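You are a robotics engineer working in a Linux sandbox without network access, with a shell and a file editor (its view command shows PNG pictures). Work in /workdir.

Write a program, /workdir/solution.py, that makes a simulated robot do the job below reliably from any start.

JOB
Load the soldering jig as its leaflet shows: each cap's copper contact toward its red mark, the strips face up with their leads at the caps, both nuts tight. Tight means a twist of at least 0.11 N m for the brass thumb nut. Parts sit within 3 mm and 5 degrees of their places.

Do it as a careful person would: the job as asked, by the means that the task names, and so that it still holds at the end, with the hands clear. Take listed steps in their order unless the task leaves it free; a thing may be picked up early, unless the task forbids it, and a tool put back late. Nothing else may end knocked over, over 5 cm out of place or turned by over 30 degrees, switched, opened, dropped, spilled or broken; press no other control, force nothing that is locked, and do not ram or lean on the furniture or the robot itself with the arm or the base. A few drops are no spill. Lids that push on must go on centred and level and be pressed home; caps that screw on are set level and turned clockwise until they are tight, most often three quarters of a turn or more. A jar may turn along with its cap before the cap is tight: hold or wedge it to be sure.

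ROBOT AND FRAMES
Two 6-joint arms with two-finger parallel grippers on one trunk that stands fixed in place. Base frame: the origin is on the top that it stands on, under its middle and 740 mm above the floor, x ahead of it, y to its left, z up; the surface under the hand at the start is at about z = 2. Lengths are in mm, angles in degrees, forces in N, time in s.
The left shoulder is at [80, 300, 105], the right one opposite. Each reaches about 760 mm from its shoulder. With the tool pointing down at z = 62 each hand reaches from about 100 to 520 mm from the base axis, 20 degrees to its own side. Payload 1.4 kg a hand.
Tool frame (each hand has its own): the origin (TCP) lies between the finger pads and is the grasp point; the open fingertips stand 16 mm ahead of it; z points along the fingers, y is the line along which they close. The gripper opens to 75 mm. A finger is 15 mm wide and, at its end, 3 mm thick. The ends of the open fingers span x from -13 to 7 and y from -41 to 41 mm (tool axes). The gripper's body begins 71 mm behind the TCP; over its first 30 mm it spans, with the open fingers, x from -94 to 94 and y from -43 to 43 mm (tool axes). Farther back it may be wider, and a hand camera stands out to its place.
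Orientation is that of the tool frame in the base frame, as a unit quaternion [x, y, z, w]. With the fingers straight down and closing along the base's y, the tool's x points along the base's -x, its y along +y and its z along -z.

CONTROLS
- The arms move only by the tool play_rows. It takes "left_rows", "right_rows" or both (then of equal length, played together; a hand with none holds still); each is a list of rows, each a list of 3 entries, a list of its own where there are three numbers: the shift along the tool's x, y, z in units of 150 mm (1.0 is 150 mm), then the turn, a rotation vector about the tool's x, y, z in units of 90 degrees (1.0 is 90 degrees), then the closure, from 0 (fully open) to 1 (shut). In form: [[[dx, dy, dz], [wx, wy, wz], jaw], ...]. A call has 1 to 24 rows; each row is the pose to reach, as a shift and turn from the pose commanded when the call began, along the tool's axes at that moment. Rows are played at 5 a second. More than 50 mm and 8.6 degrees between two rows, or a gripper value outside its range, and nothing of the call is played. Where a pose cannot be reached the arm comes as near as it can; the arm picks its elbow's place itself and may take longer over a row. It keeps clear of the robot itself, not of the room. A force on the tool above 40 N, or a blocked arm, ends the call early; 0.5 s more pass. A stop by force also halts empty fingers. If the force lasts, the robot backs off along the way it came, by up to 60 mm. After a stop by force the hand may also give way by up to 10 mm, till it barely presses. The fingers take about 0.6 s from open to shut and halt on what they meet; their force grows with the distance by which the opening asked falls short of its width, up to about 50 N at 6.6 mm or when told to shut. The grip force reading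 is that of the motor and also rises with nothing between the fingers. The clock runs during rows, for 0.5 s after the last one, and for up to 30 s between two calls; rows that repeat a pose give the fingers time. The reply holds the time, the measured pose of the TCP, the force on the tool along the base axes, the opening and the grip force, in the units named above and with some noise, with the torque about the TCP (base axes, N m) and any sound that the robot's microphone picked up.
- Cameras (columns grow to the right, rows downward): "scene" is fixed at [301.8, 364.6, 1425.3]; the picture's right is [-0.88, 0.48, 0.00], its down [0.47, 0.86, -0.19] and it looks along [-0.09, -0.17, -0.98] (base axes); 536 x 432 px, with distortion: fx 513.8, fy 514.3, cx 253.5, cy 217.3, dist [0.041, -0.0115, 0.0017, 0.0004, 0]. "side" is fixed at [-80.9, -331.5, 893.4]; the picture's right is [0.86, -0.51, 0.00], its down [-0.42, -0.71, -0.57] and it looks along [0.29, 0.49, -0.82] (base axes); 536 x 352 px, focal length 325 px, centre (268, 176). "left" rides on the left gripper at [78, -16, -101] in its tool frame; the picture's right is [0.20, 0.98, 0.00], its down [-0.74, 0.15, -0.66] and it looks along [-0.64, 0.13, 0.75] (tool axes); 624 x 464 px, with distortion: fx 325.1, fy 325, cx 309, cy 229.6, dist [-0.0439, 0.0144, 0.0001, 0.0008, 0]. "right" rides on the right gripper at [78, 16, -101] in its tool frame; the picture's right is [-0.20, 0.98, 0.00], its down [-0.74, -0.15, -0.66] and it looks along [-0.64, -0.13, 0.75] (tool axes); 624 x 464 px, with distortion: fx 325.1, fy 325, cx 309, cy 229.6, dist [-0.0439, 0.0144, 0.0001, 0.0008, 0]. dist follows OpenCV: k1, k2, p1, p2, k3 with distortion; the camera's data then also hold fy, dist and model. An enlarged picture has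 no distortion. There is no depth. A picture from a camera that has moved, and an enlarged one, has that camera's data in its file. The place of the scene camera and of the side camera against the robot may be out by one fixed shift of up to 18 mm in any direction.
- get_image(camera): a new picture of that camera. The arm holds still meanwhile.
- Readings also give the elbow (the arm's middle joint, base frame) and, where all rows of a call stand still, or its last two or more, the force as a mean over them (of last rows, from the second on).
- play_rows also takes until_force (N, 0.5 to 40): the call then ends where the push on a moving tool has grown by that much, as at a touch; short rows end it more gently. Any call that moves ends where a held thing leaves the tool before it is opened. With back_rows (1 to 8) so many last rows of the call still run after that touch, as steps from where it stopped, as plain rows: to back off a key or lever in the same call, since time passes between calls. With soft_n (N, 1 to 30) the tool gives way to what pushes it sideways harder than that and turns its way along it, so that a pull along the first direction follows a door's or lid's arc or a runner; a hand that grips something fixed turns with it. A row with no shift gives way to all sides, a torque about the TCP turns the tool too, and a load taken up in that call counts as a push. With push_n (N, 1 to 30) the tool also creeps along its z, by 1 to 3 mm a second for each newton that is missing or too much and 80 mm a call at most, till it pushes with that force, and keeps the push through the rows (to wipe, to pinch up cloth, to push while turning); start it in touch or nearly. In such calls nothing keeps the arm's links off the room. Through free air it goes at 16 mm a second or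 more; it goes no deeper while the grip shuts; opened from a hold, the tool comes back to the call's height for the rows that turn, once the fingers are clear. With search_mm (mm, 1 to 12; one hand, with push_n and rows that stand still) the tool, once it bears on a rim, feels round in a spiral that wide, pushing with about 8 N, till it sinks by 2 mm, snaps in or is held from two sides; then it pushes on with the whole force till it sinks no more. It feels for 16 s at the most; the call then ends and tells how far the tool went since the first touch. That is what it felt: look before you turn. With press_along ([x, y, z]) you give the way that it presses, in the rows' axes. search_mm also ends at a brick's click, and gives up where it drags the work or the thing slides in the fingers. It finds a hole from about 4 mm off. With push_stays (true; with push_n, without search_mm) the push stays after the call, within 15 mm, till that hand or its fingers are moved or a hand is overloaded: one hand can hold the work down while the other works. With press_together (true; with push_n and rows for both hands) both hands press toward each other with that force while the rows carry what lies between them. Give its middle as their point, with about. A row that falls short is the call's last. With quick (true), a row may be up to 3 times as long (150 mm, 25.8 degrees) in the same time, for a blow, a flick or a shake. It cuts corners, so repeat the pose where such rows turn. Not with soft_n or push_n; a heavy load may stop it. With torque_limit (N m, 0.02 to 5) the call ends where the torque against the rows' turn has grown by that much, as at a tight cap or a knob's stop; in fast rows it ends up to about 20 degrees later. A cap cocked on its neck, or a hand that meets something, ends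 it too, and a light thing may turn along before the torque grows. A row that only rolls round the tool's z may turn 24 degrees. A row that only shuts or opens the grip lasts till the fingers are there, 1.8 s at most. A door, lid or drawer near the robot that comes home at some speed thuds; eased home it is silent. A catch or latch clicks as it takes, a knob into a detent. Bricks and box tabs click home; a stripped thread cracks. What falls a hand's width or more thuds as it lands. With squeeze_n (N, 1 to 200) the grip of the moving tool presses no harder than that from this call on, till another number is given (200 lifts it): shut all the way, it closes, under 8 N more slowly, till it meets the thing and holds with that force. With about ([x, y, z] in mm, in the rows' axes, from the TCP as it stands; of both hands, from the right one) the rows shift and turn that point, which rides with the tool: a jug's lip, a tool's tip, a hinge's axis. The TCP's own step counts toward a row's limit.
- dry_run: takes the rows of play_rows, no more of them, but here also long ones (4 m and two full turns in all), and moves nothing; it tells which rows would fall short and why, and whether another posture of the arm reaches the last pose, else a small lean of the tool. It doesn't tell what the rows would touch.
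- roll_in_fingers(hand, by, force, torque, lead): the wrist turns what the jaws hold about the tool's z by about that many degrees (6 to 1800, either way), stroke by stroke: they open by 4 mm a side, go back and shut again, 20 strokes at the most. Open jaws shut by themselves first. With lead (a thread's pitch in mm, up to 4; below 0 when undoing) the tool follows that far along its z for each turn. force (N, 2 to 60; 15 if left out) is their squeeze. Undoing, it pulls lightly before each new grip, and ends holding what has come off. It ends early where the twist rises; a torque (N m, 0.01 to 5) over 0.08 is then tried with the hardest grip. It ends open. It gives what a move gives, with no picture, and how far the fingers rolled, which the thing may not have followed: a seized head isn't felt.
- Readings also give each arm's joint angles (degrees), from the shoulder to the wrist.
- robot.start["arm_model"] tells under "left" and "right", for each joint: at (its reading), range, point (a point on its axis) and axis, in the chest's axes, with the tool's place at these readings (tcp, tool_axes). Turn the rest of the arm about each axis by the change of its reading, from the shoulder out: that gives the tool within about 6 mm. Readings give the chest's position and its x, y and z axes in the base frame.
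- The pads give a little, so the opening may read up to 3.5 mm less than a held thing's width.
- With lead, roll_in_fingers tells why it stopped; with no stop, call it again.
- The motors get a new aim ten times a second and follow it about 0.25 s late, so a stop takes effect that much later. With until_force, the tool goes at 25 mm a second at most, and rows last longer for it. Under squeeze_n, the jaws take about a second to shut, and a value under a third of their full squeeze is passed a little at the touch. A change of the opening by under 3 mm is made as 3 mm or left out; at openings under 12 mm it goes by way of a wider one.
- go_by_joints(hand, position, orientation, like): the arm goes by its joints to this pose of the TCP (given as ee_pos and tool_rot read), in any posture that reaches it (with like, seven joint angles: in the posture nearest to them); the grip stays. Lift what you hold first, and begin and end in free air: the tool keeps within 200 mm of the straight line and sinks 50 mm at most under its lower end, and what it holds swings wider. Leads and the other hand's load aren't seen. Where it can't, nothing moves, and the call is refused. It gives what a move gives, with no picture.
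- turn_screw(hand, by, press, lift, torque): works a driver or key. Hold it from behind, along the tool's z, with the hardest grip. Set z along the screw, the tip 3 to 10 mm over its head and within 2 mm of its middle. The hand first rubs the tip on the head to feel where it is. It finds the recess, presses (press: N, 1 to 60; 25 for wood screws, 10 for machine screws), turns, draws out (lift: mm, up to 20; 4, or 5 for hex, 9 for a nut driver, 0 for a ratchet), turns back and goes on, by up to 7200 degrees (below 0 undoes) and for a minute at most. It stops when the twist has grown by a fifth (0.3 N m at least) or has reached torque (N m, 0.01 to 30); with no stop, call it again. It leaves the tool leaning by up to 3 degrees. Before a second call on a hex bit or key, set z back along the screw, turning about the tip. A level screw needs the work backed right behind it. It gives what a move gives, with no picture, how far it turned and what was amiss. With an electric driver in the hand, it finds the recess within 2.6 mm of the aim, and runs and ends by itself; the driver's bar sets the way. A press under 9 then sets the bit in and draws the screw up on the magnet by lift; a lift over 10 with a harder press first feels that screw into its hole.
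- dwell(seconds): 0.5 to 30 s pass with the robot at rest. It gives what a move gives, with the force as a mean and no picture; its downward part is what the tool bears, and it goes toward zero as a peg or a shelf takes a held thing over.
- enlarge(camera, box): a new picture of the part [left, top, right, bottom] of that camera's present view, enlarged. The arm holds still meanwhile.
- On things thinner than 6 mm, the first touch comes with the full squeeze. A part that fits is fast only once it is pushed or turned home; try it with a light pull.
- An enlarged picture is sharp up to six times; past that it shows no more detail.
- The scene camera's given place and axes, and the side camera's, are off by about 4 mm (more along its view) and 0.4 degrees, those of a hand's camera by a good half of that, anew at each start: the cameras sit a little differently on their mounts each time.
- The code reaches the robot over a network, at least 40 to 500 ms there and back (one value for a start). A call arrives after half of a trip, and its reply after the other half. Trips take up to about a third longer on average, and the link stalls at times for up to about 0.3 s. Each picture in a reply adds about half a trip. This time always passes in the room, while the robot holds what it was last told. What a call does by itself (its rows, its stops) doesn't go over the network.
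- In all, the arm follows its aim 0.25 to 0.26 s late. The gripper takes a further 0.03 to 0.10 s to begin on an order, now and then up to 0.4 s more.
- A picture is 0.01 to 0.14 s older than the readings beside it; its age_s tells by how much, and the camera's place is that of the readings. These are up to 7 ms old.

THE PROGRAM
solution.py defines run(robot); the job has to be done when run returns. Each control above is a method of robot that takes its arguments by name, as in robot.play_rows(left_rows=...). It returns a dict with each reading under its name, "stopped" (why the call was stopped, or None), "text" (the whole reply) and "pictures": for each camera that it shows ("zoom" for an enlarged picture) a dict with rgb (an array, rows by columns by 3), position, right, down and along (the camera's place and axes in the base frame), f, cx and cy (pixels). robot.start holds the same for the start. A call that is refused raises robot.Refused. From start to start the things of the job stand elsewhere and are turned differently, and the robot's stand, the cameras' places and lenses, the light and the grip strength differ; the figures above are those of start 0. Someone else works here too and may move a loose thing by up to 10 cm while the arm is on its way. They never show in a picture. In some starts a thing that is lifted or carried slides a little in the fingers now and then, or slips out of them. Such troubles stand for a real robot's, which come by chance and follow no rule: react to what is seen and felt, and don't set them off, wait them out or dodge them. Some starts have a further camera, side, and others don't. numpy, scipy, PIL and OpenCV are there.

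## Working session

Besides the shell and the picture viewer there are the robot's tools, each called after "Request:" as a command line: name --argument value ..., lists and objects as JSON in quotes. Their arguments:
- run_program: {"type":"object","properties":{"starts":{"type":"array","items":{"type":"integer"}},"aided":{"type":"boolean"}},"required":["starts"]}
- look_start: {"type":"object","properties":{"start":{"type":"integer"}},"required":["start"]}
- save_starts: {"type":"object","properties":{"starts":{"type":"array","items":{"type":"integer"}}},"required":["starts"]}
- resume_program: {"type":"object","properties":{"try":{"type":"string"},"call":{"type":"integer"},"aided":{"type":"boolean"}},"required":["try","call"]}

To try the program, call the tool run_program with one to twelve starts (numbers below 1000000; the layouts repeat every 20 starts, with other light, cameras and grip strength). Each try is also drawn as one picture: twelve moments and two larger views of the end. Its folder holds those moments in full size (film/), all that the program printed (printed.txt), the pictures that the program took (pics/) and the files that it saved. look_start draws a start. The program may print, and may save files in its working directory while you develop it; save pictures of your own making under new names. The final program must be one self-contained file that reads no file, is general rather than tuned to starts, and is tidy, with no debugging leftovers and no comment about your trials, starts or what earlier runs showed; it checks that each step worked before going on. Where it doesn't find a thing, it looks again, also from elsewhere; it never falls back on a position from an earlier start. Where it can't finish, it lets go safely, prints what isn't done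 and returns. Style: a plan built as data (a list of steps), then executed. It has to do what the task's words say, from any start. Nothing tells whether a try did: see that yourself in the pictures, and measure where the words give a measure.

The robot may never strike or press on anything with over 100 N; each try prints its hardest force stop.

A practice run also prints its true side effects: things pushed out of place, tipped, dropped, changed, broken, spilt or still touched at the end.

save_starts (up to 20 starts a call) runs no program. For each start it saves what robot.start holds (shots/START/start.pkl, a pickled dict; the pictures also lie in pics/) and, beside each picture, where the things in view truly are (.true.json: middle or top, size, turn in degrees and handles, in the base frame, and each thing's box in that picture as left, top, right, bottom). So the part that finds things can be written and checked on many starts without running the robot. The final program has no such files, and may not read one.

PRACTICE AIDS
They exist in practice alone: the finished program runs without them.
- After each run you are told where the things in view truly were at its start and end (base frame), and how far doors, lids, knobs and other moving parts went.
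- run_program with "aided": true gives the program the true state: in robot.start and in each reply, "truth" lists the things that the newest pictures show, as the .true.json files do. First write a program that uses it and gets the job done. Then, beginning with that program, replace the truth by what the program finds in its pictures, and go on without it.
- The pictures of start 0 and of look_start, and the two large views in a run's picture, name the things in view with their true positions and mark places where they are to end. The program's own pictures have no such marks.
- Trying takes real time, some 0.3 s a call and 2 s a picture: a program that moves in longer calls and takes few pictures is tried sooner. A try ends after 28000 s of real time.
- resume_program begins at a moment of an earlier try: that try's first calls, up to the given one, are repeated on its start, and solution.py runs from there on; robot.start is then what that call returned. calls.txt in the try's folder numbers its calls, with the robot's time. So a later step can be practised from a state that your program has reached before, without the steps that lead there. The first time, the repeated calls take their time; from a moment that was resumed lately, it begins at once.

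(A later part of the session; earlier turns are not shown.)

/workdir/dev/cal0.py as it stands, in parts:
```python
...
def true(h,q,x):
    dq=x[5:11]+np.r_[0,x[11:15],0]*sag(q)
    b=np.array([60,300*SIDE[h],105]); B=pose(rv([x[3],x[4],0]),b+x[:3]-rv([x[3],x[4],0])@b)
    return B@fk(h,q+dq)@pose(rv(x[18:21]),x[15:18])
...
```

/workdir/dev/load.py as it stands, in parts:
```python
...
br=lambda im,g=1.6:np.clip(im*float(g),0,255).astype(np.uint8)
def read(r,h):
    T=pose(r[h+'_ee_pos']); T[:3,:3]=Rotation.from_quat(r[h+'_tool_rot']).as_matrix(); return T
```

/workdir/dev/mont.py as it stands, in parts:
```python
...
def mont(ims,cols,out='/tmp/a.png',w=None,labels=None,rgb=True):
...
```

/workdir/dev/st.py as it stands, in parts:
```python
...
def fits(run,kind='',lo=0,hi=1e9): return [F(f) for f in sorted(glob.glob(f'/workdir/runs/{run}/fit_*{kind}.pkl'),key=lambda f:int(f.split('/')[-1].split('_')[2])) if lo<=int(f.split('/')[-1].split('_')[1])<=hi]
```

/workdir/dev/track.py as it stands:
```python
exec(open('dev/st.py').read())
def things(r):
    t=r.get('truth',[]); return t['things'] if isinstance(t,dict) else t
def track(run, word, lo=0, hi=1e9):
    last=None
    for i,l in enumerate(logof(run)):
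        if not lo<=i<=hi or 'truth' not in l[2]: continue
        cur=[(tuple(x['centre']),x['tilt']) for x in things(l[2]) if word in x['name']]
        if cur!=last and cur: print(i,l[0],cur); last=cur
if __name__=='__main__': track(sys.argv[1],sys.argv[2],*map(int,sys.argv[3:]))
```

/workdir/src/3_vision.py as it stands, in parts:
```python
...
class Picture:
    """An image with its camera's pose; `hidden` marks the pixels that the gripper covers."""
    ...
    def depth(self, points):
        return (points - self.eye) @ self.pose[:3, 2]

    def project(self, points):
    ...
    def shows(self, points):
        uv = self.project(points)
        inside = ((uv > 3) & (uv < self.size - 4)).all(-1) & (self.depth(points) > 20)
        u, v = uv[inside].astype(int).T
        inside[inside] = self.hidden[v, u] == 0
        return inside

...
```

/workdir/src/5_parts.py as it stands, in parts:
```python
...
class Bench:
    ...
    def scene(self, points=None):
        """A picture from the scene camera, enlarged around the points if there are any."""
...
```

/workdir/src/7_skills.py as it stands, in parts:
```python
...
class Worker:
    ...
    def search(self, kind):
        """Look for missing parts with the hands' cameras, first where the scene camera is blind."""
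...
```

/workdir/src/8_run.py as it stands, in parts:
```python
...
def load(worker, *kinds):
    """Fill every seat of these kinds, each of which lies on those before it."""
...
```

```bash
cd /workdir; cat dev/load.py; mkdir -p /tmp/w; cat > /tmp/w/a.py <<'E'
exec(open('dev/st.py').read())
ims=[]
for f in fits('032_start23','NUT',600,690):
    print(f.n,f.name,f.share)
    ims+= [np.clip(p.rgb*1.3,0,255).astype(np.uint8) for p in f.pics]
mont(ims,4,w=480)
E
OPENBLAS_NUM_THREADS=1 python3 /tmp/w/a.py; python3 dev/track.py 032_start23 nut 630 780 | cut -c1-200; sed -n 470,520p runs/032_start23/notes.txt | cut -c1-200
```

```text
import glob,pickle,json,time,sys
for f in sorted(glob.glob('/workdir/src/[0-9]_*.py')): exec(compile(open(f).read(),f,'exec'))
exec(open("/workdir/dev/hooks.py").read()); DEV["fits"]=False; DEV["out"]="/tmp"
exec(open('/workdir/dev/mont.py').read())
np.set_printoptions(precision=2,suppress=True,linewidth=170)
br=lambda im,g=1.6:np.clip(im*float(g),0,255).astype(np.uint8)
def read(r,h):
    T=pose(r[h+'_ee_pos']); T[:3,:3]=Rotation.from_quat(r[h+'_tool_rot']).as_matrix(); return T
603 NUT 0.9818181818181818
604 NUT 0.9122807017543859
609 NUT 0.9130434782608695
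612 NUT 0.8727272727272727
634 NUT 0.9565217391304348
637 NUT 0.9375
663 NUT 0.9818181818181818
664 NUT 0.9166666666666666
669 NUT 0.8478260869565217
672 NUT 0.84375
682 HELD_NUT 0.8115942028985508
630 play_rows [((274.0, -53.0, 9.0), 0), ((545.0, -273.0, 9.0), 0)]
641 play_rows [((276.0, -52.0, 9.0), 0), ((545.0, -273.0, 9.0), 0)]
642 play_rows [((276.0, -52.0, 20.0), 0), ((545.0, -273.0, 9.0), 0)]
643 play_rows [((246.0, -56.0, 9.0), 180), ((545.0, -273.0, 9.0), 0)]
677 play_rows [((247.0, -56.0, 9.0), 180), ((545.0, -273.0, 9.0), 0)]
678 play_rows [((247.0, -56.0, 22.0), 180), ((545.0, -273.0, 9.0), 0)]
679 play_rows [((310.0, 275.0, 79.0), 180), ((545.0, -273.0, 9.0), 0)]
680 play_rows [((311.0, 275.0, 70.0), 179), ((545.0, -273.0, 9.0), 0)]
683 play_rows [((309.0, 274.0, 71.0), 178), ((545.0, -273.0, 9.0), 0)]
684 play_rows [((309.0, 275.0, 70.0), 178), ((545.0, -273.0, 9.0), 0)]
685 play_rows [((309.0, 274.0, 68.0), 178), ((545.0, -273.0, 9.0), 0)]
686 play_rows [((310.0, 274.0, 66.0), 178), ((545.0, -273.0, 9.0), 0)]
687 play_rows [((309.0, 274.0, 63.0), 178), ((545.0, -273.0, 9.0), 0)]
688 play_rows [((309.0, 274.0, 61.0), 178), ((545.0, -273.0, 9.0), 0)]
690 play_rows [((309.0, 274.0, 60.0), 178), ((545.0, -273.0, 9.0), 0)]
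694 play_rows [((309.0, 274.0, 59.0), 178), ((545.0, -273.0, 9.0), 0)]
695 play_rows [((309.0, 274.0, 58.0), 178), ((545.0, -273.0, 9.0), 0)]
696 play_rows [((309.0, 274.0, 56.0), 178), ((545.0, -273.0, 9.0), 0)]
697 play_rows [((309.0, 275.0, 55.0), 178), ((545.0, -273.0, 9.0), 0)]
698 play_rows [((309.0, 275.0, 54.0), 178), ((545.0, -273.0, 9.0), 0)]
699 play_rows [((309.0, 275.0, 53.0), 178), ((545.0, -273.0, 9.0), 0)]
700 play_rows [((310.0, 275.0, 47.0), 180), ((545.0, -273.0, 9.0), 0)]
714 play_rows [((310.0, 275.0, 47.0), 180), ((546.0, -273.0, 9.0), 0)]
715 play_rows [((310.0, 275.0, 47.0), 180), ((545.0, -273.0, 20.0), 0)]
716 play_rows [((310.0, 275.0, 47.0), 180), ((370.0, -89.0, 66.0), 17)]
717 play_rows [((310.0, 275.0, 47.0), 180), ((356.0, -58.0, 26.0), 1)]
718 play_rows [((310.0, 275.0, 47.0), 180), ((355.0, -58.0, 15.0), 1)]
719 play_rows [((310.0, 275.0, 47.0), 180), ((355.0, -57.0, 17.0), 1)]
720 play_rows [((310.0, 275.0, 47.0), 180), ((355.0, -57.0, 15.0), 1)]
721 play_rows [((310.0, 275.0, 47.0), 180), ((355.0, -57.0, 14.0), 1)]
722 play_rows [((310.0, 275.0, 47.0), 180), ((355.0, -57.0, 13.0), 1)]
723 play_rows [((310.0, 275.0, 47.0), 180), ((355.0, -57.0, 12.0), 1)]
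724 play_rows [((310.0, 275.0, 47.0), 180), ((355.0, -56.0, 10.0), 1)]
725 play_rows [((310.0, 275.0, 47.0), 180), ((355.0, -56.0, 9.0), 1)]
727 play_rows [((310.0, 275.0, 47.0), 180), ((355.0, -55.0, 9.0), 2)]
728 play_rows [((310.0, 275.0, 47.0), 180), ((355.0, -55.0, 9.0), 0)]
742 play_rows [((310.0, 275.0, 47.0), 180), ((355.0, -55.0, 22.0), 0)]
743 play_rows [((310.0, 275.0, 47.0), 180), ((310.0, 5.0, 77.0), 0)]
744 play_rows [((310.0, 275.0, 47.0), 180), ((311.0, 6.0, 69.0), 0)]
747 play_rows [((310.0, 275.0, 47.0), 180), ((310.0, 6.0, 68.0), 2)]
748 play_rows [((310.0, 275.0, 47.0), 180), ((309.0, 5.0, 68.0), 2)]
749 play_rows [((310.0, 275.0, 47.0), 180), ((310.0, 5.0, 66.0), 2)]
750 play_rows [((310.0, 275.0, 47.0), 180), ((310.0, 5.0, 65.0), 2)]
751 play_rows [((310.0, 275.0, 47.0), 180), ((310.0, 5.0, 64.0), 2)]
752 play_rows [((310.0, 275.0, 47.0), 180), ((309.0, 5.0, 63.0), 2)]
753 play_rows [((310.0, 275.0, 47.0), 180), ((309.0, 5.0, 60.0), 2)]
754 play_rows [((310.0, 275.0, 47.0), 180), ((309.0, 5.0, 59.0), 2)]
755 play_rows [((310.0, 275.0, 47.0), 180), ((309.0, 5.0, 58.0), 2)]
758 play_rows [((310.0, 275.0, 47.0), 180), ((309.0, 5.0, 56.0), 2)]
759 play_rows [((310.0, 275.0, 47.0), 180), ((309.0, 5.0, 54.0), 2)]
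760 play_rows [((310.0, 275.0, 47.0), 180), ((309.0, 5.0, 53.0), 0)]
[631 1345]     route 22.03 3
[634 1352]     looked nut [-2.24  0.68  0.45] [ 0.   -0.02 -5.98] 0.96 44
[637 1356]     looked nut [0.25 0.92 0.27] [-0.03  0.05  0.02] 0.94 90
[639 1358]       settle [ 0.23 -0.96  0.19] [-0.01 -0.11  0.16]
[640 1360]     at grasp [0.44 0.25 0.02] [-0.01 -0.12  0.  ] [0.16 0.22 1.24]
[641 1361]     gripped 24.8 26.3 [ 0.6  -0.14  0.83] [0.01 0.14 0.  ]
[642 1363]     route 26.94 3
[643 1365]    STOPPED left stopped in row 5 (left hand): the held thing left the tool; the commanded pose is now the measured one []
[643 1365] TROUBLE nut the left arm stopped: stopped in row 5 (left hand): the held thing left the tool; the commanded pose is now the measured one
[646 1367]     route 70.76 3
[648 1371] == checkpoint 648 nut
[649 1373]   inspected strip 2 [-0.49 -0.26  0.02] 0.01 1.0
[650 1374]   inspected strip 0 [-0.34  0.44  0.02] -0.05 1.0
[651 1375]   inspected strip 3 [-0.49 -0.27  0.02] 0.03 1.0
[652 1376]   inspected strip 4 [0.23 0.27 0.02] 0.13 1.0
[653 1377]   inspected strip 1 [-0.39 -0.2   0.02] 0.02 1.0
[654 1378]   inspected pressure bar 0 [-0.07 -0.37  0.01] -0.04 0.98
[663 1390]   spotted nut 0.98 [ 290.09 -413.22    2.08] -0.64
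[664 1391]   spotted nut 0.92 [ -10.27 -195.65    1.97] 3.03
[664 1392] move nut 0 left 0.43 [ -10.27 -195.65    1.97] to [ 54.  135.   46.2] 25.4 [0. 0.]
[666 1395]     route 14.27 3
[669 1405]     looked nut [-1.24  0.83 -0.21] [0.01 0.02 4.2 ] 0.85 39
[672 1410]     looked nut [ 0.57  0.68 -0.12] [ 0.03  0.04 -2.33] 0.84 81
[674 1414]       settle [-1.07  1.5  -1.61] [ 0.03  0.46 -0.01]
[675 1417]       settle [-0.24  0.65 -0.51] [-0.08  0.26 -0.01]
[676 1419]     at grasp [-0.63 -0.84 -0.44] [ 0.01 -0.04  0.15] [-0.1  -0.15  1.37]
[677 1423]     gripped 25.0 26.8 [-0.02 -0.79  0.95] [ 0.01 -0.04  0.15]
[678 1426]     route 14.53 3
[681 1435]     jig seen [-0.19  0.99 -0.44] [-0.09 -0.08  0.19] 0.87 652
[681 1435]       learnt [1.53 1.71 1.99 2.75 2.   1.37 1.71 1.58 2.07 1.67 1.57 1.62]
[682 1437]     held [-1.07 -0.03  2.03] [ 0.05  2.   -0.  ] 0.81 56
[683 1442]       settle [0.05 0.42 0.13] [-0.1   0.12 -0.13]
[684 1444]       down 1.5 -0.07 [-0.16  0.07  1.12]
[685 1446]       down 3.0 -0.26 [0.1 0.6 0.9]
[686 1447]       down 4.5 -0.55 [-0.17  0.5   0.89]
[687 1449]       down 6.0 -1.44 [ 1.29 -0.19  0.43]
[688 1451]       down 7.5 -1.74 [ 2.52 -0.3   0.01]
[689 1454]       down 9.0 -0.73 [1.9  0.11 0.59]
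[690 1456]       down 10.5 -0.33 [ 0.42 -0.24  0.68]
[691 1457]     jig seen [-0.15 -0.77 -0.26] [-0.04  0.06 -0.17] 0.85 606
[692 1459]     held [-0.31  0.03  0.56] [ 0.13  0.98 -0.01] 0.92 66
[692 1459]     engaged [ 0.25 -0.36  3.01] [-0.2   1.   -0.15] [ 0.42 -0.24  0.68] [([309.0, 274.0, 60.0], 60.0, 178, [53.0, 67.0])]
[694 1463]       down 1.2 -0.35 [0.03 0.13 1.11]
[695 1465]       down 2.4 -0.25 [-0.12 -0.36  1.38]
[696 1467]       down 3.6 -0.34 [-0.01 -0.16  0.88]
[697 1470]       down 4.8 -0.13 [-0.3  -0.38  0.84]
[698 1473]       down 6.0 -0.53 [-0.26  0.03  0.99]
[699 1475]       down 7.2 0.27 [-0.48 -0.27  1.16]
[699 1475]     landed None [-0.48 -0.27  1.16] [([309.0, 275.0, 53.0], 60.0, 178, [46.0, 60.0])]
[701 1478] == checkpoint 701 nut
[701 1479] move nut None right 11.82 [ 290.09 -413.22    2.08] to [ 100. -195.    2.] 25.4 [0.5 0. ]
```

View /tmp/a.png

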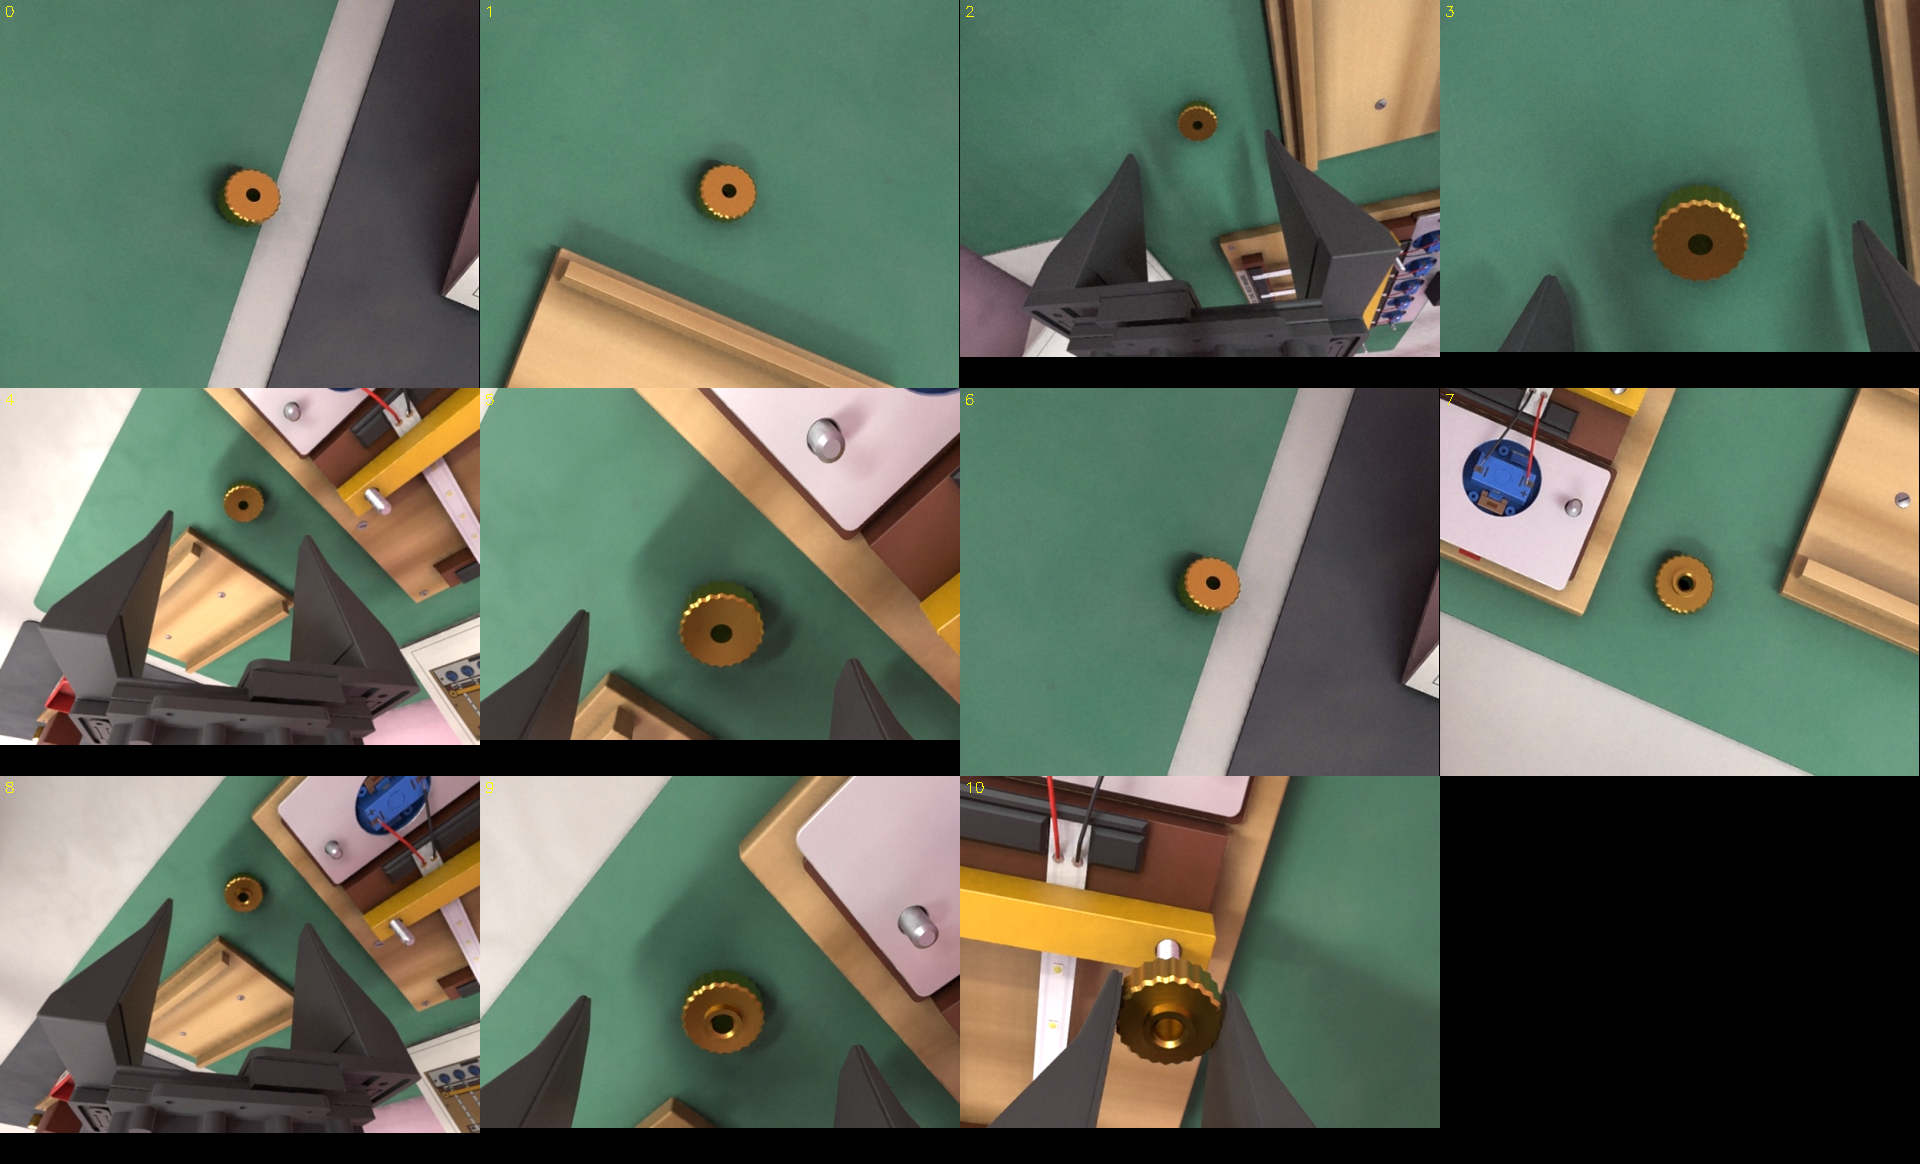

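```bash
cd /workdir; python3 dev/track.py 032_start29 nut 600 900 | cut -c1-200 | tail -40; grep -n -A45 "TROUBLE nut" runs/032_start29/notes.txt | cut -c1-200 | head -90; ls runs/032_start29/pics | tail -60 | head -60 | tr '\n' ' '
```

```text
600 enlarge [((436.0, -201.0, 9.0), 0), ((497.0, -239.0, 9.0), 0)]
636 play_rows [((436.0, -202.0, 9.0), 0), ((497.0, -239.0, 9.0), 0)]
637 play_rows [((435.0, -202.0, 21.0), 0), ((497.0, -239.0, 9.0), 0)]
638 play_rows [((276.0, -53.0, 24.0), 0), ((497.0, -239.0, 9.0), 0)]
639 play_rows [((277.0, -54.0, 15.0), 0), ((497.0, -239.0, 9.0), 0)]
640 play_rows [((276.0, -55.0, 13.0), 0), ((497.0, -239.0, 9.0), 0)]
641 play_rows [((276.0, -54.0, 12.0), 0), ((497.0, -239.0, 9.0), 0)]
642 play_rows [((276.0, -54.0, 10.0), 0), ((497.0, -239.0, 9.0), 0)]
643 play_rows [((276.0, -54.0, 9.0), 0), ((497.0, -239.0, 9.0), 0)]
660 play_rows [((277.0, -55.0, 9.0), 0), ((497.0, -239.0, 9.0), 0)]
661 play_rows [((276.0, -54.0, 22.0), 0), ((497.0, -239.0, 9.0), 0)]
662 play_rows [((309.0, 275.0, 91.0), 0), ((497.0, -239.0, 9.0), 0)]
663 play_rows [((309.0, 275.0, 78.0), 0), ((497.0, -239.0, 9.0), 0)]
664 play_rows [((310.0, 274.0, 69.0), 0), ((497.0, -239.0, 9.0), 0)]
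667 play_rows [((308.0, 274.0, 68.0), 1), ((497.0, -239.0, 9.0), 0)]
668 play_rows [((308.0, 274.0, 67.0), 1), ((497.0, -239.0, 9.0), 0)]
669 play_rows [((309.0, 274.0, 66.0), 1), ((497.0, -239.0, 9.0), 0)]
670 play_rows [((309.0, 274.0, 64.0), 1), ((497.0, -239.0, 9.0), 0)]
671 play_rows [((309.0, 274.0, 63.0), 1), ((497.0, -239.0, 9.0), 0)]
672 play_rows [((309.0, 274.0, 61.0), 1), ((497.0, -239.0, 9.0), 0)]
673 play_rows [((309.0, 274.0, 60.0), 1), ((497.0, -239.0, 9.0), 0)]
674 play_rows [((309.0, 274.0, 58.0), 1), ((497.0, -239.0, 9.0), 0)]
677 play_rows [((309.0, 274.0, 56.0), 1), ((497.0, -239.0, 9.0), 0)]
678 play_rows [((309.0, 274.0, 55.0), 1), ((497.0, -239.0, 9.0), 0)]
679 play_rows [((309.0, 275.0, 55.0), 1), ((497.0, -239.0, 9.0), 0)]
680 play_rows [((309.0, 275.0, 54.0), 1), ((497.0, -239.0, 9.0), 0)]
681 play_rows [((309.0, 275.0, 53.0), 0), ((497.0, -239.0, 9.0), 0)]
697 play_rows [((309.0, 275.0, 53.0), 0), ((497.0, -238.0, 9.0), 0)]
698 play_rows [((309.0, 275.0, 53.0), 0), ((498.0, -238.0, 25.0), 0)]
699 play_rows [((309.0, 275.0, 53.0), 0), ((412.0, -74.0, 15.0), 90)]
531:[699 1657] TROUBLE nut the right arm stopped: stopped in row 10 (right hand): the held thing left the tool; the commanded pose is now the measured one
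532-[702 1660]     route 70.76 3
533-[704 1664] == checkpoint 704 nut
534-[705 1666]   inspected strip 2 [-0.32 -0.25  0.01] 0.07 1.0
535-[706 1667]   inspected strip 0 [-0.21  0.14  0.01] 0.04 1.0
536-[707 1668]   inspected strip 3 [-0.41 -0.16  0.01] 0.07 1.0
537-[708 1669]   inspected strip 4 [0.31 0.33 0.02] 0.09 1.0
538-[709 1671]   inspected strip 1 [-0.34 -0.19  0.01] 0.05 1.0
539-[710 1672]   inspected pressure bar 0 [-0.7  -0.62  0.01] -0.1 0.94
540-[711 1673]   inspected nut 0 [-0.59 -0.18  0.  ] -0.0 0.88
541-[720 1683]   spotted nut 0.44 [414.73  15.8    2.08] 0.17
542-[724 1689]     route 70.43 3
543-[728 1696]     route 70.76 3
544-[731 1701]     route 21.59 5
545-[735 1708]     route 70.76 3
546-[738 1712]     route 69.99 3
547-[741 1718]     route 70.76 3
548-[743 1721]     route 15.83 5
549-[747 1731]     route 63.2 3
550-[750 1738]     route 63.23 3
551-[753 1742]     route 62.19 3
552-[756 1749]     route 30.19 5
553-[760 1760]     route 36.47 5
554-[764 1770]     route 25.02 3
555-[768 1777]     route 70.76 3
556-[771 1783]     route 68.43 3
557-[774 1790]     route 70.76 3
558-[776 1794]     route 42.34 5
559-[780 1801]     route 42.59 3
560-[783 1806]     route 70.24 3
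561-[787 1813]     route 71.2 3
562-[791 1819]   spotted nut 0.0 [ 32. 162.  14.] 0.17
563-[791 1819] Traceback (most recent call last):
564-  File "solution.py", line 2013, in run
565-    step(w, *arguments)
566-    ~~~~^^^^^^^^^^^^^^^
567-  File "solution.py", line 1800, in load
568-    worker.search(kind)
569-    ~~~~~~~~~~~~~^^^^^^
570-  File "solution.py", line 1515, in search
571-    raise Trouble(f"a {kind.name} was not found")
572-<run_path>.Trouble: a nut was not found
573-
763_zoom.json 763_zoom.png 764_zoom.json 764_zoom.png 765_zoom.json 765_zoom.png 766_zoom.json 766_zoom.png 767_zoom.json 767_zoom.png 768_zoom.json 768_zoom.png 769_zoom.json 769_zoom.png 770_zoom.json 770_zoom.png 771_zoom.json 771_zoom.png 772_zoom.json 772_zoom.png 773_zoom.json 773_zoom.png 774_zoom.json 774_zoom.png 775_zoom.json 775_zoom.png 776_zoom.json 776_zoom.png 777_zoom.json 777_zoom.png 778_left.json 778_left.png 779_right.json 779_right.png 784_left.json 784_left.png 791_right.json 791_right.png 797_left.json 797_left.png 804_right.json 804_right.png 810_left.json 810_left.png 817_right.json 817_right.png 821_right.json 821_right.png 825_right.json 825_right.png 832_left.json 832_left.png 838_right.json 838_right.png 845_left.json 845_left.png 849_left.json 849_left.png 850_zoom.json 850_zoom.png 
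```

```bash
cd /workdir; grep -h -B3 "left the tool" runs/0{27,28,32}_start*/notes.txt | grep -v "^--" | cut -c1-170 | head -120
```

```text
[651 1018]     jig seen [-0.48 -0.07  0.13] [ 0.02 -0.32 -0.15] 0.87 309
[652 1019]       settle [-0.19  0.01 -0.67] [-0.15  0.07  0.25]
[655 1031]     stroke 0.1 146.61 False [ 0.06 -0.08  0.59] 25.2 [-0.9 -2.8  2.6] -0.01 0.06 46.2 {"left joints allow a turn about the tool's z of"} [([260.0, 5.0, 57.0], 
[659 1042]    STOPPED left stopped in row 4 (left hand): the held thing left the tool; the commanded pose is now the measured one []
[659 1042] TROUBLE nut the left arm stopped: stopped in row 4 (left hand): the held thing left the tool; the commanded pose is now the measured one
[670 1055]       settle [ 0.87 -0.48  0.66] [ 0.12 -0.05  0.16]
[673 1066]    STOPPED left stopped in row 22 (left hand): the torque grew by the amount asked; the commanded pose is now the measured one []
[673 1066]     stroke 0.1 130.33 True [-0.79 -0.6   0.22] 24.6 [-1.5  3.8 -0.6] -0.03 -0.02 45.79 {'stopped in row 22 (left hand)', "left joints allow a turn about the to
[677 1075]    STOPPED left stopped in row 1 (left hand): the held thing left the tool; the commanded pose is now the measured one []
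[677 1075] TROUBLE nut the left arm stopped: stopped in row 1 (left hand): the held thing left the tool; the commanded pose is now the measured one
[153  215]     at grasp [-0.41 -0.35  0.22] [-0.07 -0.01  0.08] [-0.97  0.42  1.46]
[154  216]     gripped 12.2 28.7 [-0.05  0.76  0.13] [-0.17  0.01 -0.15]
[155  217]     route 20.18 None 65
[156  219]    STOPPED left stopped in row 6 (left hand): the held thing left the tool; the commanded pose is now the measured one []
[156  219] TROUBLE cap the left arm stopped: stopped in row 6 (left hand): the held thing left the tool; the commanded pose is now the measured one
[717 1092]     jig seen [-0.31 -0.53 -0.28] [ 0.04 -0.31 -0.13] 0.91 333
[718 1093]       settle [ 0.8  -0.2  -0.37] [-0.24 -0.15  0.07]
[721 1107]     stroke 0.1 146.41 False [-0.65  0.78 -0.49] 24.5 [ 0.3 -3.3  0.8] 0.01 0.05 46.2 {"left joints allow a turn about the tool's z of"} [([260.0, 5.0, 56.0], -
[724 1119]    STOPPED left stopped in row 1 (left hand): the held thing left the tool; the commanded pose is now the measured one []
[724 1119] TROUBLE nut the left arm stopped: stopped in row 1 (left hand): the held thing left the tool; the commanded pose is now the measured one
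[735 1133]       settle [ 0.21 -0.05 -0.71] [-0.06  0.04  0.22]
[738 1146]    STOPPED left stopped in row 22 (left hand): the torque grew by the amount asked; the commanded pose is now the measured one []
[738 1146]     stroke 0.1 133.62 True [-0.82 -0.78  0.25] 25.2 [-1.   3.6 -1.2] -0.02 -0.02 45.79 {"left joints allow a turn about the tool's z of", 'stopped in row 22 (l
[742 1157]    STOPPED left stopped in row 1 (left hand): the held thing left the tool; the commanded pose is now the measured one []
[742 1157] TROUBLE nut the left arm stopped: stopped in row 1 (left hand): the held thing left the tool; the commanded pose is now the measured one
[753 1171]       settle [-0.45  0.27 -0.12] [-0.11  0.15  0.14]
[756 1184]    STOPPED left stopped in row 22 (left hand): the torque grew by the amount asked; the commanded pose is now the measured one []
[756 1184]     stroke 0.1 132.65 True [-1.71 -0.53 -0.11] 25.0 [-0.9  3.1 -0.4] 0.02 -0.03 45.42 {"left joints allow a turn about the tool's z of", 'stopped in row 22 (le
[760 1192]    STOPPED left stopped in row 1 (left hand): the held thing left the tool; the commanded pose is now the measured one []
[760 1192] TROUBLE nut the left arm stopped: stopped in row 1 (left hand): the held thing left the tool; the commanded pose is now the measured one
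    ~~~~~~~~~^^^^^^^^^^^^^^^^^^^^^^^^^^^^^^^^^^^^^^^^^^^^^^^^^^^^^
  File "solution.py", line 712, in play
    raise Stopped(f"the {self.side} arm stopped: {self.reply['stopped'] or 'out of reach'}")
<run_path>.Stopped: the left arm stopped: stopped in row 1 (left hand): the held thing left the tool; the commanded pose is now the measured one
[249  480]     at grasp [-0.1  -1.02  0.18] [ 0.16 -0.2   0.09] [-0.09  0.1   1.48]
[250  482]     gripped 59.2 49.5 [-0.73 -0.37  0.24] [ 0.01 -0.19  0.01]
[251  483]     route 24.47 5
[252  484]    STOPPED left stopped in row 4 (left hand): the held thing left the tool; the commanded pose is now the measured one []
[252  484] TROUBLE keeper plate the left arm stopped: stopped in row 4 (left hand): the held thing left the tool; the commanded pose is now the measured one
[640 1360]     at grasp [0.44 0.25 0.02] [-0.01 -0.12  0.  ] [0.16 0.22 1.24]
[641 1361]     gripped 24.8 26.3 [ 0.6  -0.14  0.83] [0.01 0.14 0.  ]
[642 1363]     route 26.94 3
[643 1365]    STOPPED left stopped in row 5 (left hand): the held thing left the tool; the commanded pose is now the measured one []
[643 1365] TROUBLE nut the left arm stopped: stopped in row 5 (left hand): the held thing left the tool; the commanded pose is now the measured one
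[696 1650]     at grasp [2.74 0.88 2.15] [-0.05  0.63  0.06] [5.3  0.83 2.36]
[697 1652]     gripped 24.6 22.6 [ 2.01 -0.4   2.22] [0.17 0.65 0.06]
[698 1654]     route 14.44 3
[699 1657]    STOPPED right stopped in row 10 (right hand): the held thing left the tool; the commanded pose is now the measured one []
[699 1657] TROUBLE nut the right arm stopped: stopped in row 10 (right hand): the held thing left the tool; the commanded pose is now the measured one
[309  705]     at grasp [ 1.   -0.03  1.08] [-0.   -0.06  0.22] [0.1  0.46 1.38]
[310  708]     gripped 59.5 40.4 [ 0.76 -0.62  1.05] [-0.09  0.02  0.14]
[311  711]     route 22.67 3
[312  713]    STOPPED left stopped in row 4 (left hand): the held thing left the tool; the commanded pose is now the measured one []
[312  713] TROUBLE keeper plate the left arm stopped: stopped in row 4 (left hand): the held thing left the tool; the commanded pose is now the measured one
[763 1555]     at grasp [-0.3  -1.44 -1.44] [ 0.4  -0.01  0.05] [ 4.61 -0.56  2.49]
[764 1557]     gripped 25.0 24.2 [-0.65  0.67 -1.42] [-0.24  0.02 -0.03]
[765 1560]     route 33.04 3
[766 1563]    STOPPED right stopped in row 6 (right hand): the held thing left the tool; the commanded pose is now the measured one []
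[766 1563] TROUBLE nut the right arm stopped: stopped in row 6 (right hand): the held thing left the tool; the commanded pose is now the measured one
```

```bash
cd /workdir; cat > /tmp/w/a.py <<'E'
exec(open('dev/st.py').read())
from PIL import Image
d='runs/032_start29/pics/'
ims=[]
for f in sorted(glob.glob(d+'*.png')):
    n=int(f.split('/')[-1].split('_')[0])
    if n<768: continue
    j=json.load(open(f[:-3]+'json')); j=j.get('camera',j) if isinstance(j.get('camera'),dict) else j
    j['rgb']=np.array(Image.open(f).convert('RGB'))
    p=Picture(j); X=np.array([[412.,-74,15]])
    if p.shows(X)[0]:
        u,v=p.project(X)[0]; s=60*p.focal[0]/p.depth(X)[0]
        M=np.array([[240/s,0,240-u*240/s],[0,240/s,240-v*240/s]])
        ims.append(br(cv2.warpAffine(p.rgb,M,(480,480),flags=cv2.INTER_CUBIC),1.2)); print(f,s)
mont(ims,4,w=480)
E
OPENBLAS_NUM_THREADS=1 python3 /tmp/w/a.py; for r in runs/0*; do [ -f $r/notes.txt ] && grep -H "TROUBLE.*left the tool" $r/notes.txt; done | cut -c1-150 | grep -v "row 1 " 
```

```text
runs/032_start29/pics/769_zoom.png 60.90548272686145
runs/032_start29/pics/770_zoom.png 66.1665661851596
runs/032_start29/pics/773_zoom.png 71.83067259989052
runs/032_start29/pics/817_right.png 65.56880216273782
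runs/026_start0/notes.txt:[179  242] TROUBLE cap the left arm stopped: stopped in row 5 (left hand): the held thing left the tool; the commanded pose 
runs/027_start0/notes.txt:[659 1042] TROUBLE nut the left arm stopped: stopped in row 4 (left hand): the held thing left the tool; the commanded pose 
runs/027_start5/notes.txt:[156  219] TROUBLE cap the left arm stopped: stopped in row 6 (left hand): the held thing left the tool; the commanded pose 
runs/028_start0/notes.txt:[252  484] TROUBLE keeper plate the left arm stopped: stopped in row 4 (left hand): the held thing left the tool; the comman
runs/031_start16/notes.txt:[680  141] TROUBLE nut the right arm stopped: stopped in row 8 (right hand): the held thing left the tool; the commanded po
runs/032_start23/notes.txt:[643 1365] TROUBLE nut the left arm stopped: stopped in row 5 (left hand): the held thing left the tool; the commanded pose
runs/032_start29/notes.txt:[699 1657] TROUBLE nut the right arm stopped: stopped in row 10 (right hand): the held thing left the tool; the commanded p
runs/032_start32/notes.txt:[312  713] TROUBLE keeper plate the left arm stopped: stopped in row 4 (left hand): the held thing left the tool; the comma
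runs/032_start32/notes.txt:[766 1563] TROUBLE nut the right arm stopped: stopped in row 6 (right hand): the held thing left the tool; the commanded po
```

View /tmp/a.png

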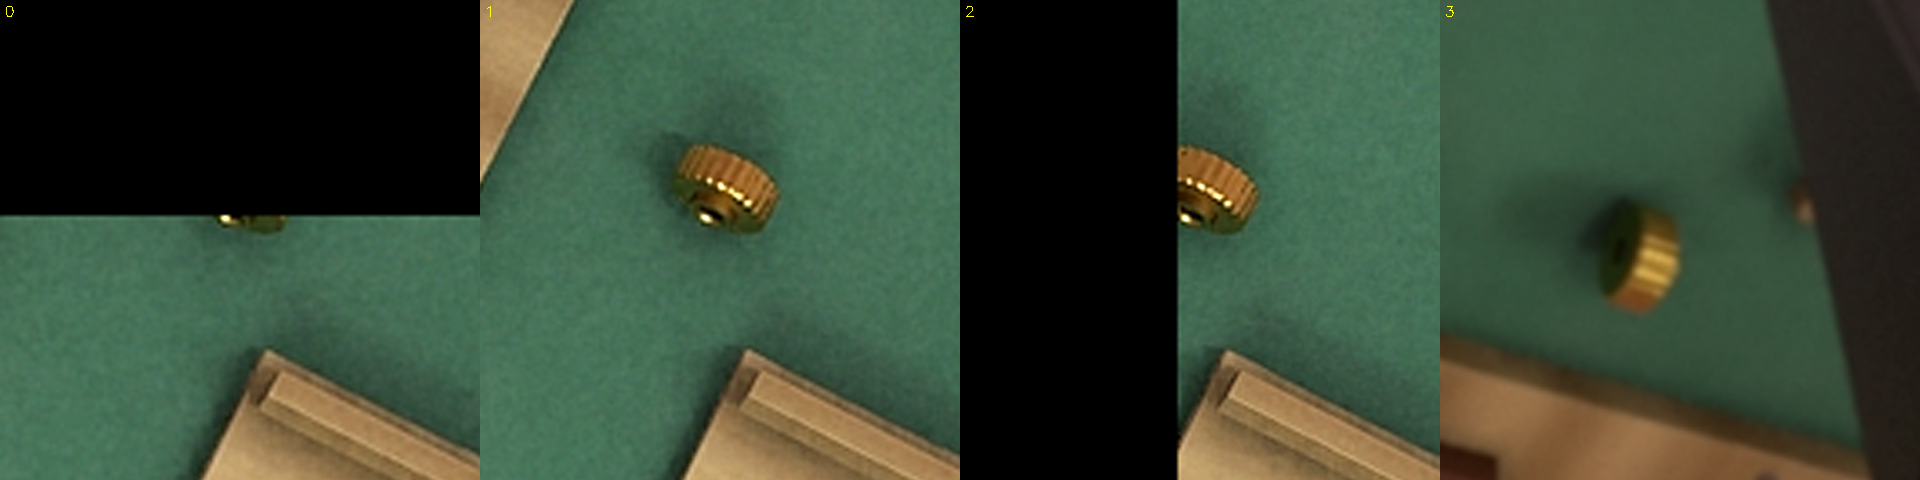

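```bash
cd /workdir; python3 - <<'E'
import glob,re,collections
d=collections.defaultdict(list)
for f in sorted(glob.glob('runs/0[23][0-9]_*/notes.txt')):
    if int(f[5:8])<28: continue
    kind=None
    for l in open(f):
        m=re.search(r'\] move (\w+)',l)
        if m: kind=m[1]
        if ' landed ' in l:
            m=re.search(r'landed (None|\[[^\]]*\])',l)[1]
            d[kind].append('None '+f if m=='None' else float(m[1:-1].split()[2]))
for k,v in d.items(): print(k,sorted(x for x in v if not isinstance(x,str)),[x for x in v if isinstance(x,str)])
E
python3 - <<'E'
import json,glob
t=json.load(open(sorted(glob.glob('/workdir/shots/0/pics/*scene.true.json'))[0]))
t=t['things'] if isinstance(t,dict) else t
for x in t: print({k:v for k,v in x.items() if k in('name','centre','size','yaw')})
E
```

```text
keeper [-0.54, 0.7, 0.97, 0.98, 1.07, 1.09, 1.1, 1.13, 1.17, 1.19, 1.19, 1.25, 1.27, 1.3, 1.33, 1.34, 1.36, 1.39, 1.41, 1.46, 1.51, 1.7, 1.89, 2.09] []
pressure [-2.35, -1.84, -1.53, -1.07, -1.01, -0.98, -0.77, -0.73, -0.71, -0.71, -0.51, -0.49, -0.4, -0.33, -0.31, -0.19, -0.08, 0.04, 0.17, 0.3, 0.52, 0.6, 1.95, 2.74, 3.57] ['None runs/028_start2/notes.txt', 'None runs/032_start36/notes.txt', 'None runs/032_start39/notes.txt']
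nut [-2.57, -1.76, -1.72, -1.49, -1.26, -1.18, -1.15, -1.13, -1.13, -1.08, -1.07, -1.02, -0.95, -0.92, -0.92, -0.9, -0.85, -0.81, -0.79, -0.79, -0.7, -0.7, -0.63, -0.61, -0.61, -0.6, -0.6, -0.58, -0.53, -0.47, -0.47, -0.41, -0.27, -0.18, -0.11, -0.11, 0.01, 0.01, 0.02, 0.04, 0.13, 0.15, 0.21, 0.27, 0.28, 0.53, 0.64, 0.72, 0.83, 0.95] ['None runs/032_start23/notes.txt']
{'name': 'blue switch cap', 'centre': [200.0, 445.0, 8.0], 'size': [42.0, 42.0, 13.0], 'yaw': -156.0}
{'name': 'short led strip', 'centre': [259.0, -114.0, 27.0], 'size': [177.0, 22.0, 6.0], 'yaw': 180.0}
{'name': 'blue switch cap', 'centre': [201.0, 519.0, 8.0], 'size': [42.0, 42.0, 13.0], 'yaw': 29.0}
{'name': 'short led strip', 'centre': [259.0, -145.0, 27.0], 'size': [177.0, 22.0, 6.0], 'yaw': 180.0}
{'name': 'blue switch cap', 'centre': [279.0, 451.0, 8.0], 'size': [42.0, 42.0, 13.0], 'yaw': 150.0}
{'name': 'short led strip', 'centre': [259.0, -176.0, 27.0], 'size': [177.0, 22.0, 6.0], 'yaw': 180.0}
{'name': 'blue switch cap', 'centre': [296.0, 547.0, 8.0], 'size': [42.0, 42.0, 13.0], 'yaw': 127.0}
{'name': 'short led strip', 'centre': [259.0, -207.0, 27.0], 'size': [177.0, 22.0, 6.0], 'yaw': 180.0}
{'name': 'blue switch cap', 'centre': [503.0, 451.0, 8.0], 'size': [42.0, 42.0, 13.0], 'yaw': 47.0}
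{'name': 'short led strip', 'centre': [259.0, -238.0, 27.0], 'size': [177.0, 22.0, 6.0], 'yaw': 180.0}
{'name': 'keeper plate', 'centre': [350.0, 346.0, 13.0], 'size': [296.0, 58.0, 21.0], 'yaw': -3.0}
{'name': 'pressure bar', 'centre': [158.0, -35.0, 9.0], 'size': [294.0, 14.0, 14.0], 'yaw': -88.0}
{'name': 'brass thumb nut', 'centre': [367.0, -42.0, 9.0], 'size': [26.0, 26.0, 13.0], 'yaw': -167.0}
{'name': 'brass thumb nut', 'centre': [430.0, -183.0, 9.0], 'size': [26.0, 26.0, 13.0], 'yaw': 161.0}
{'name': 'scrap tray', 'centre': [265.0, -420.0, 16.0], 'size': [120.0, 100.0, 28.0], 'yaw': -87.0}
{'name': 'jig leaflet', 'centre': [546.0, 74.0, 135.0], 'size': [420.0, 193.0, 265.0], 'yaw': -86.0}
```

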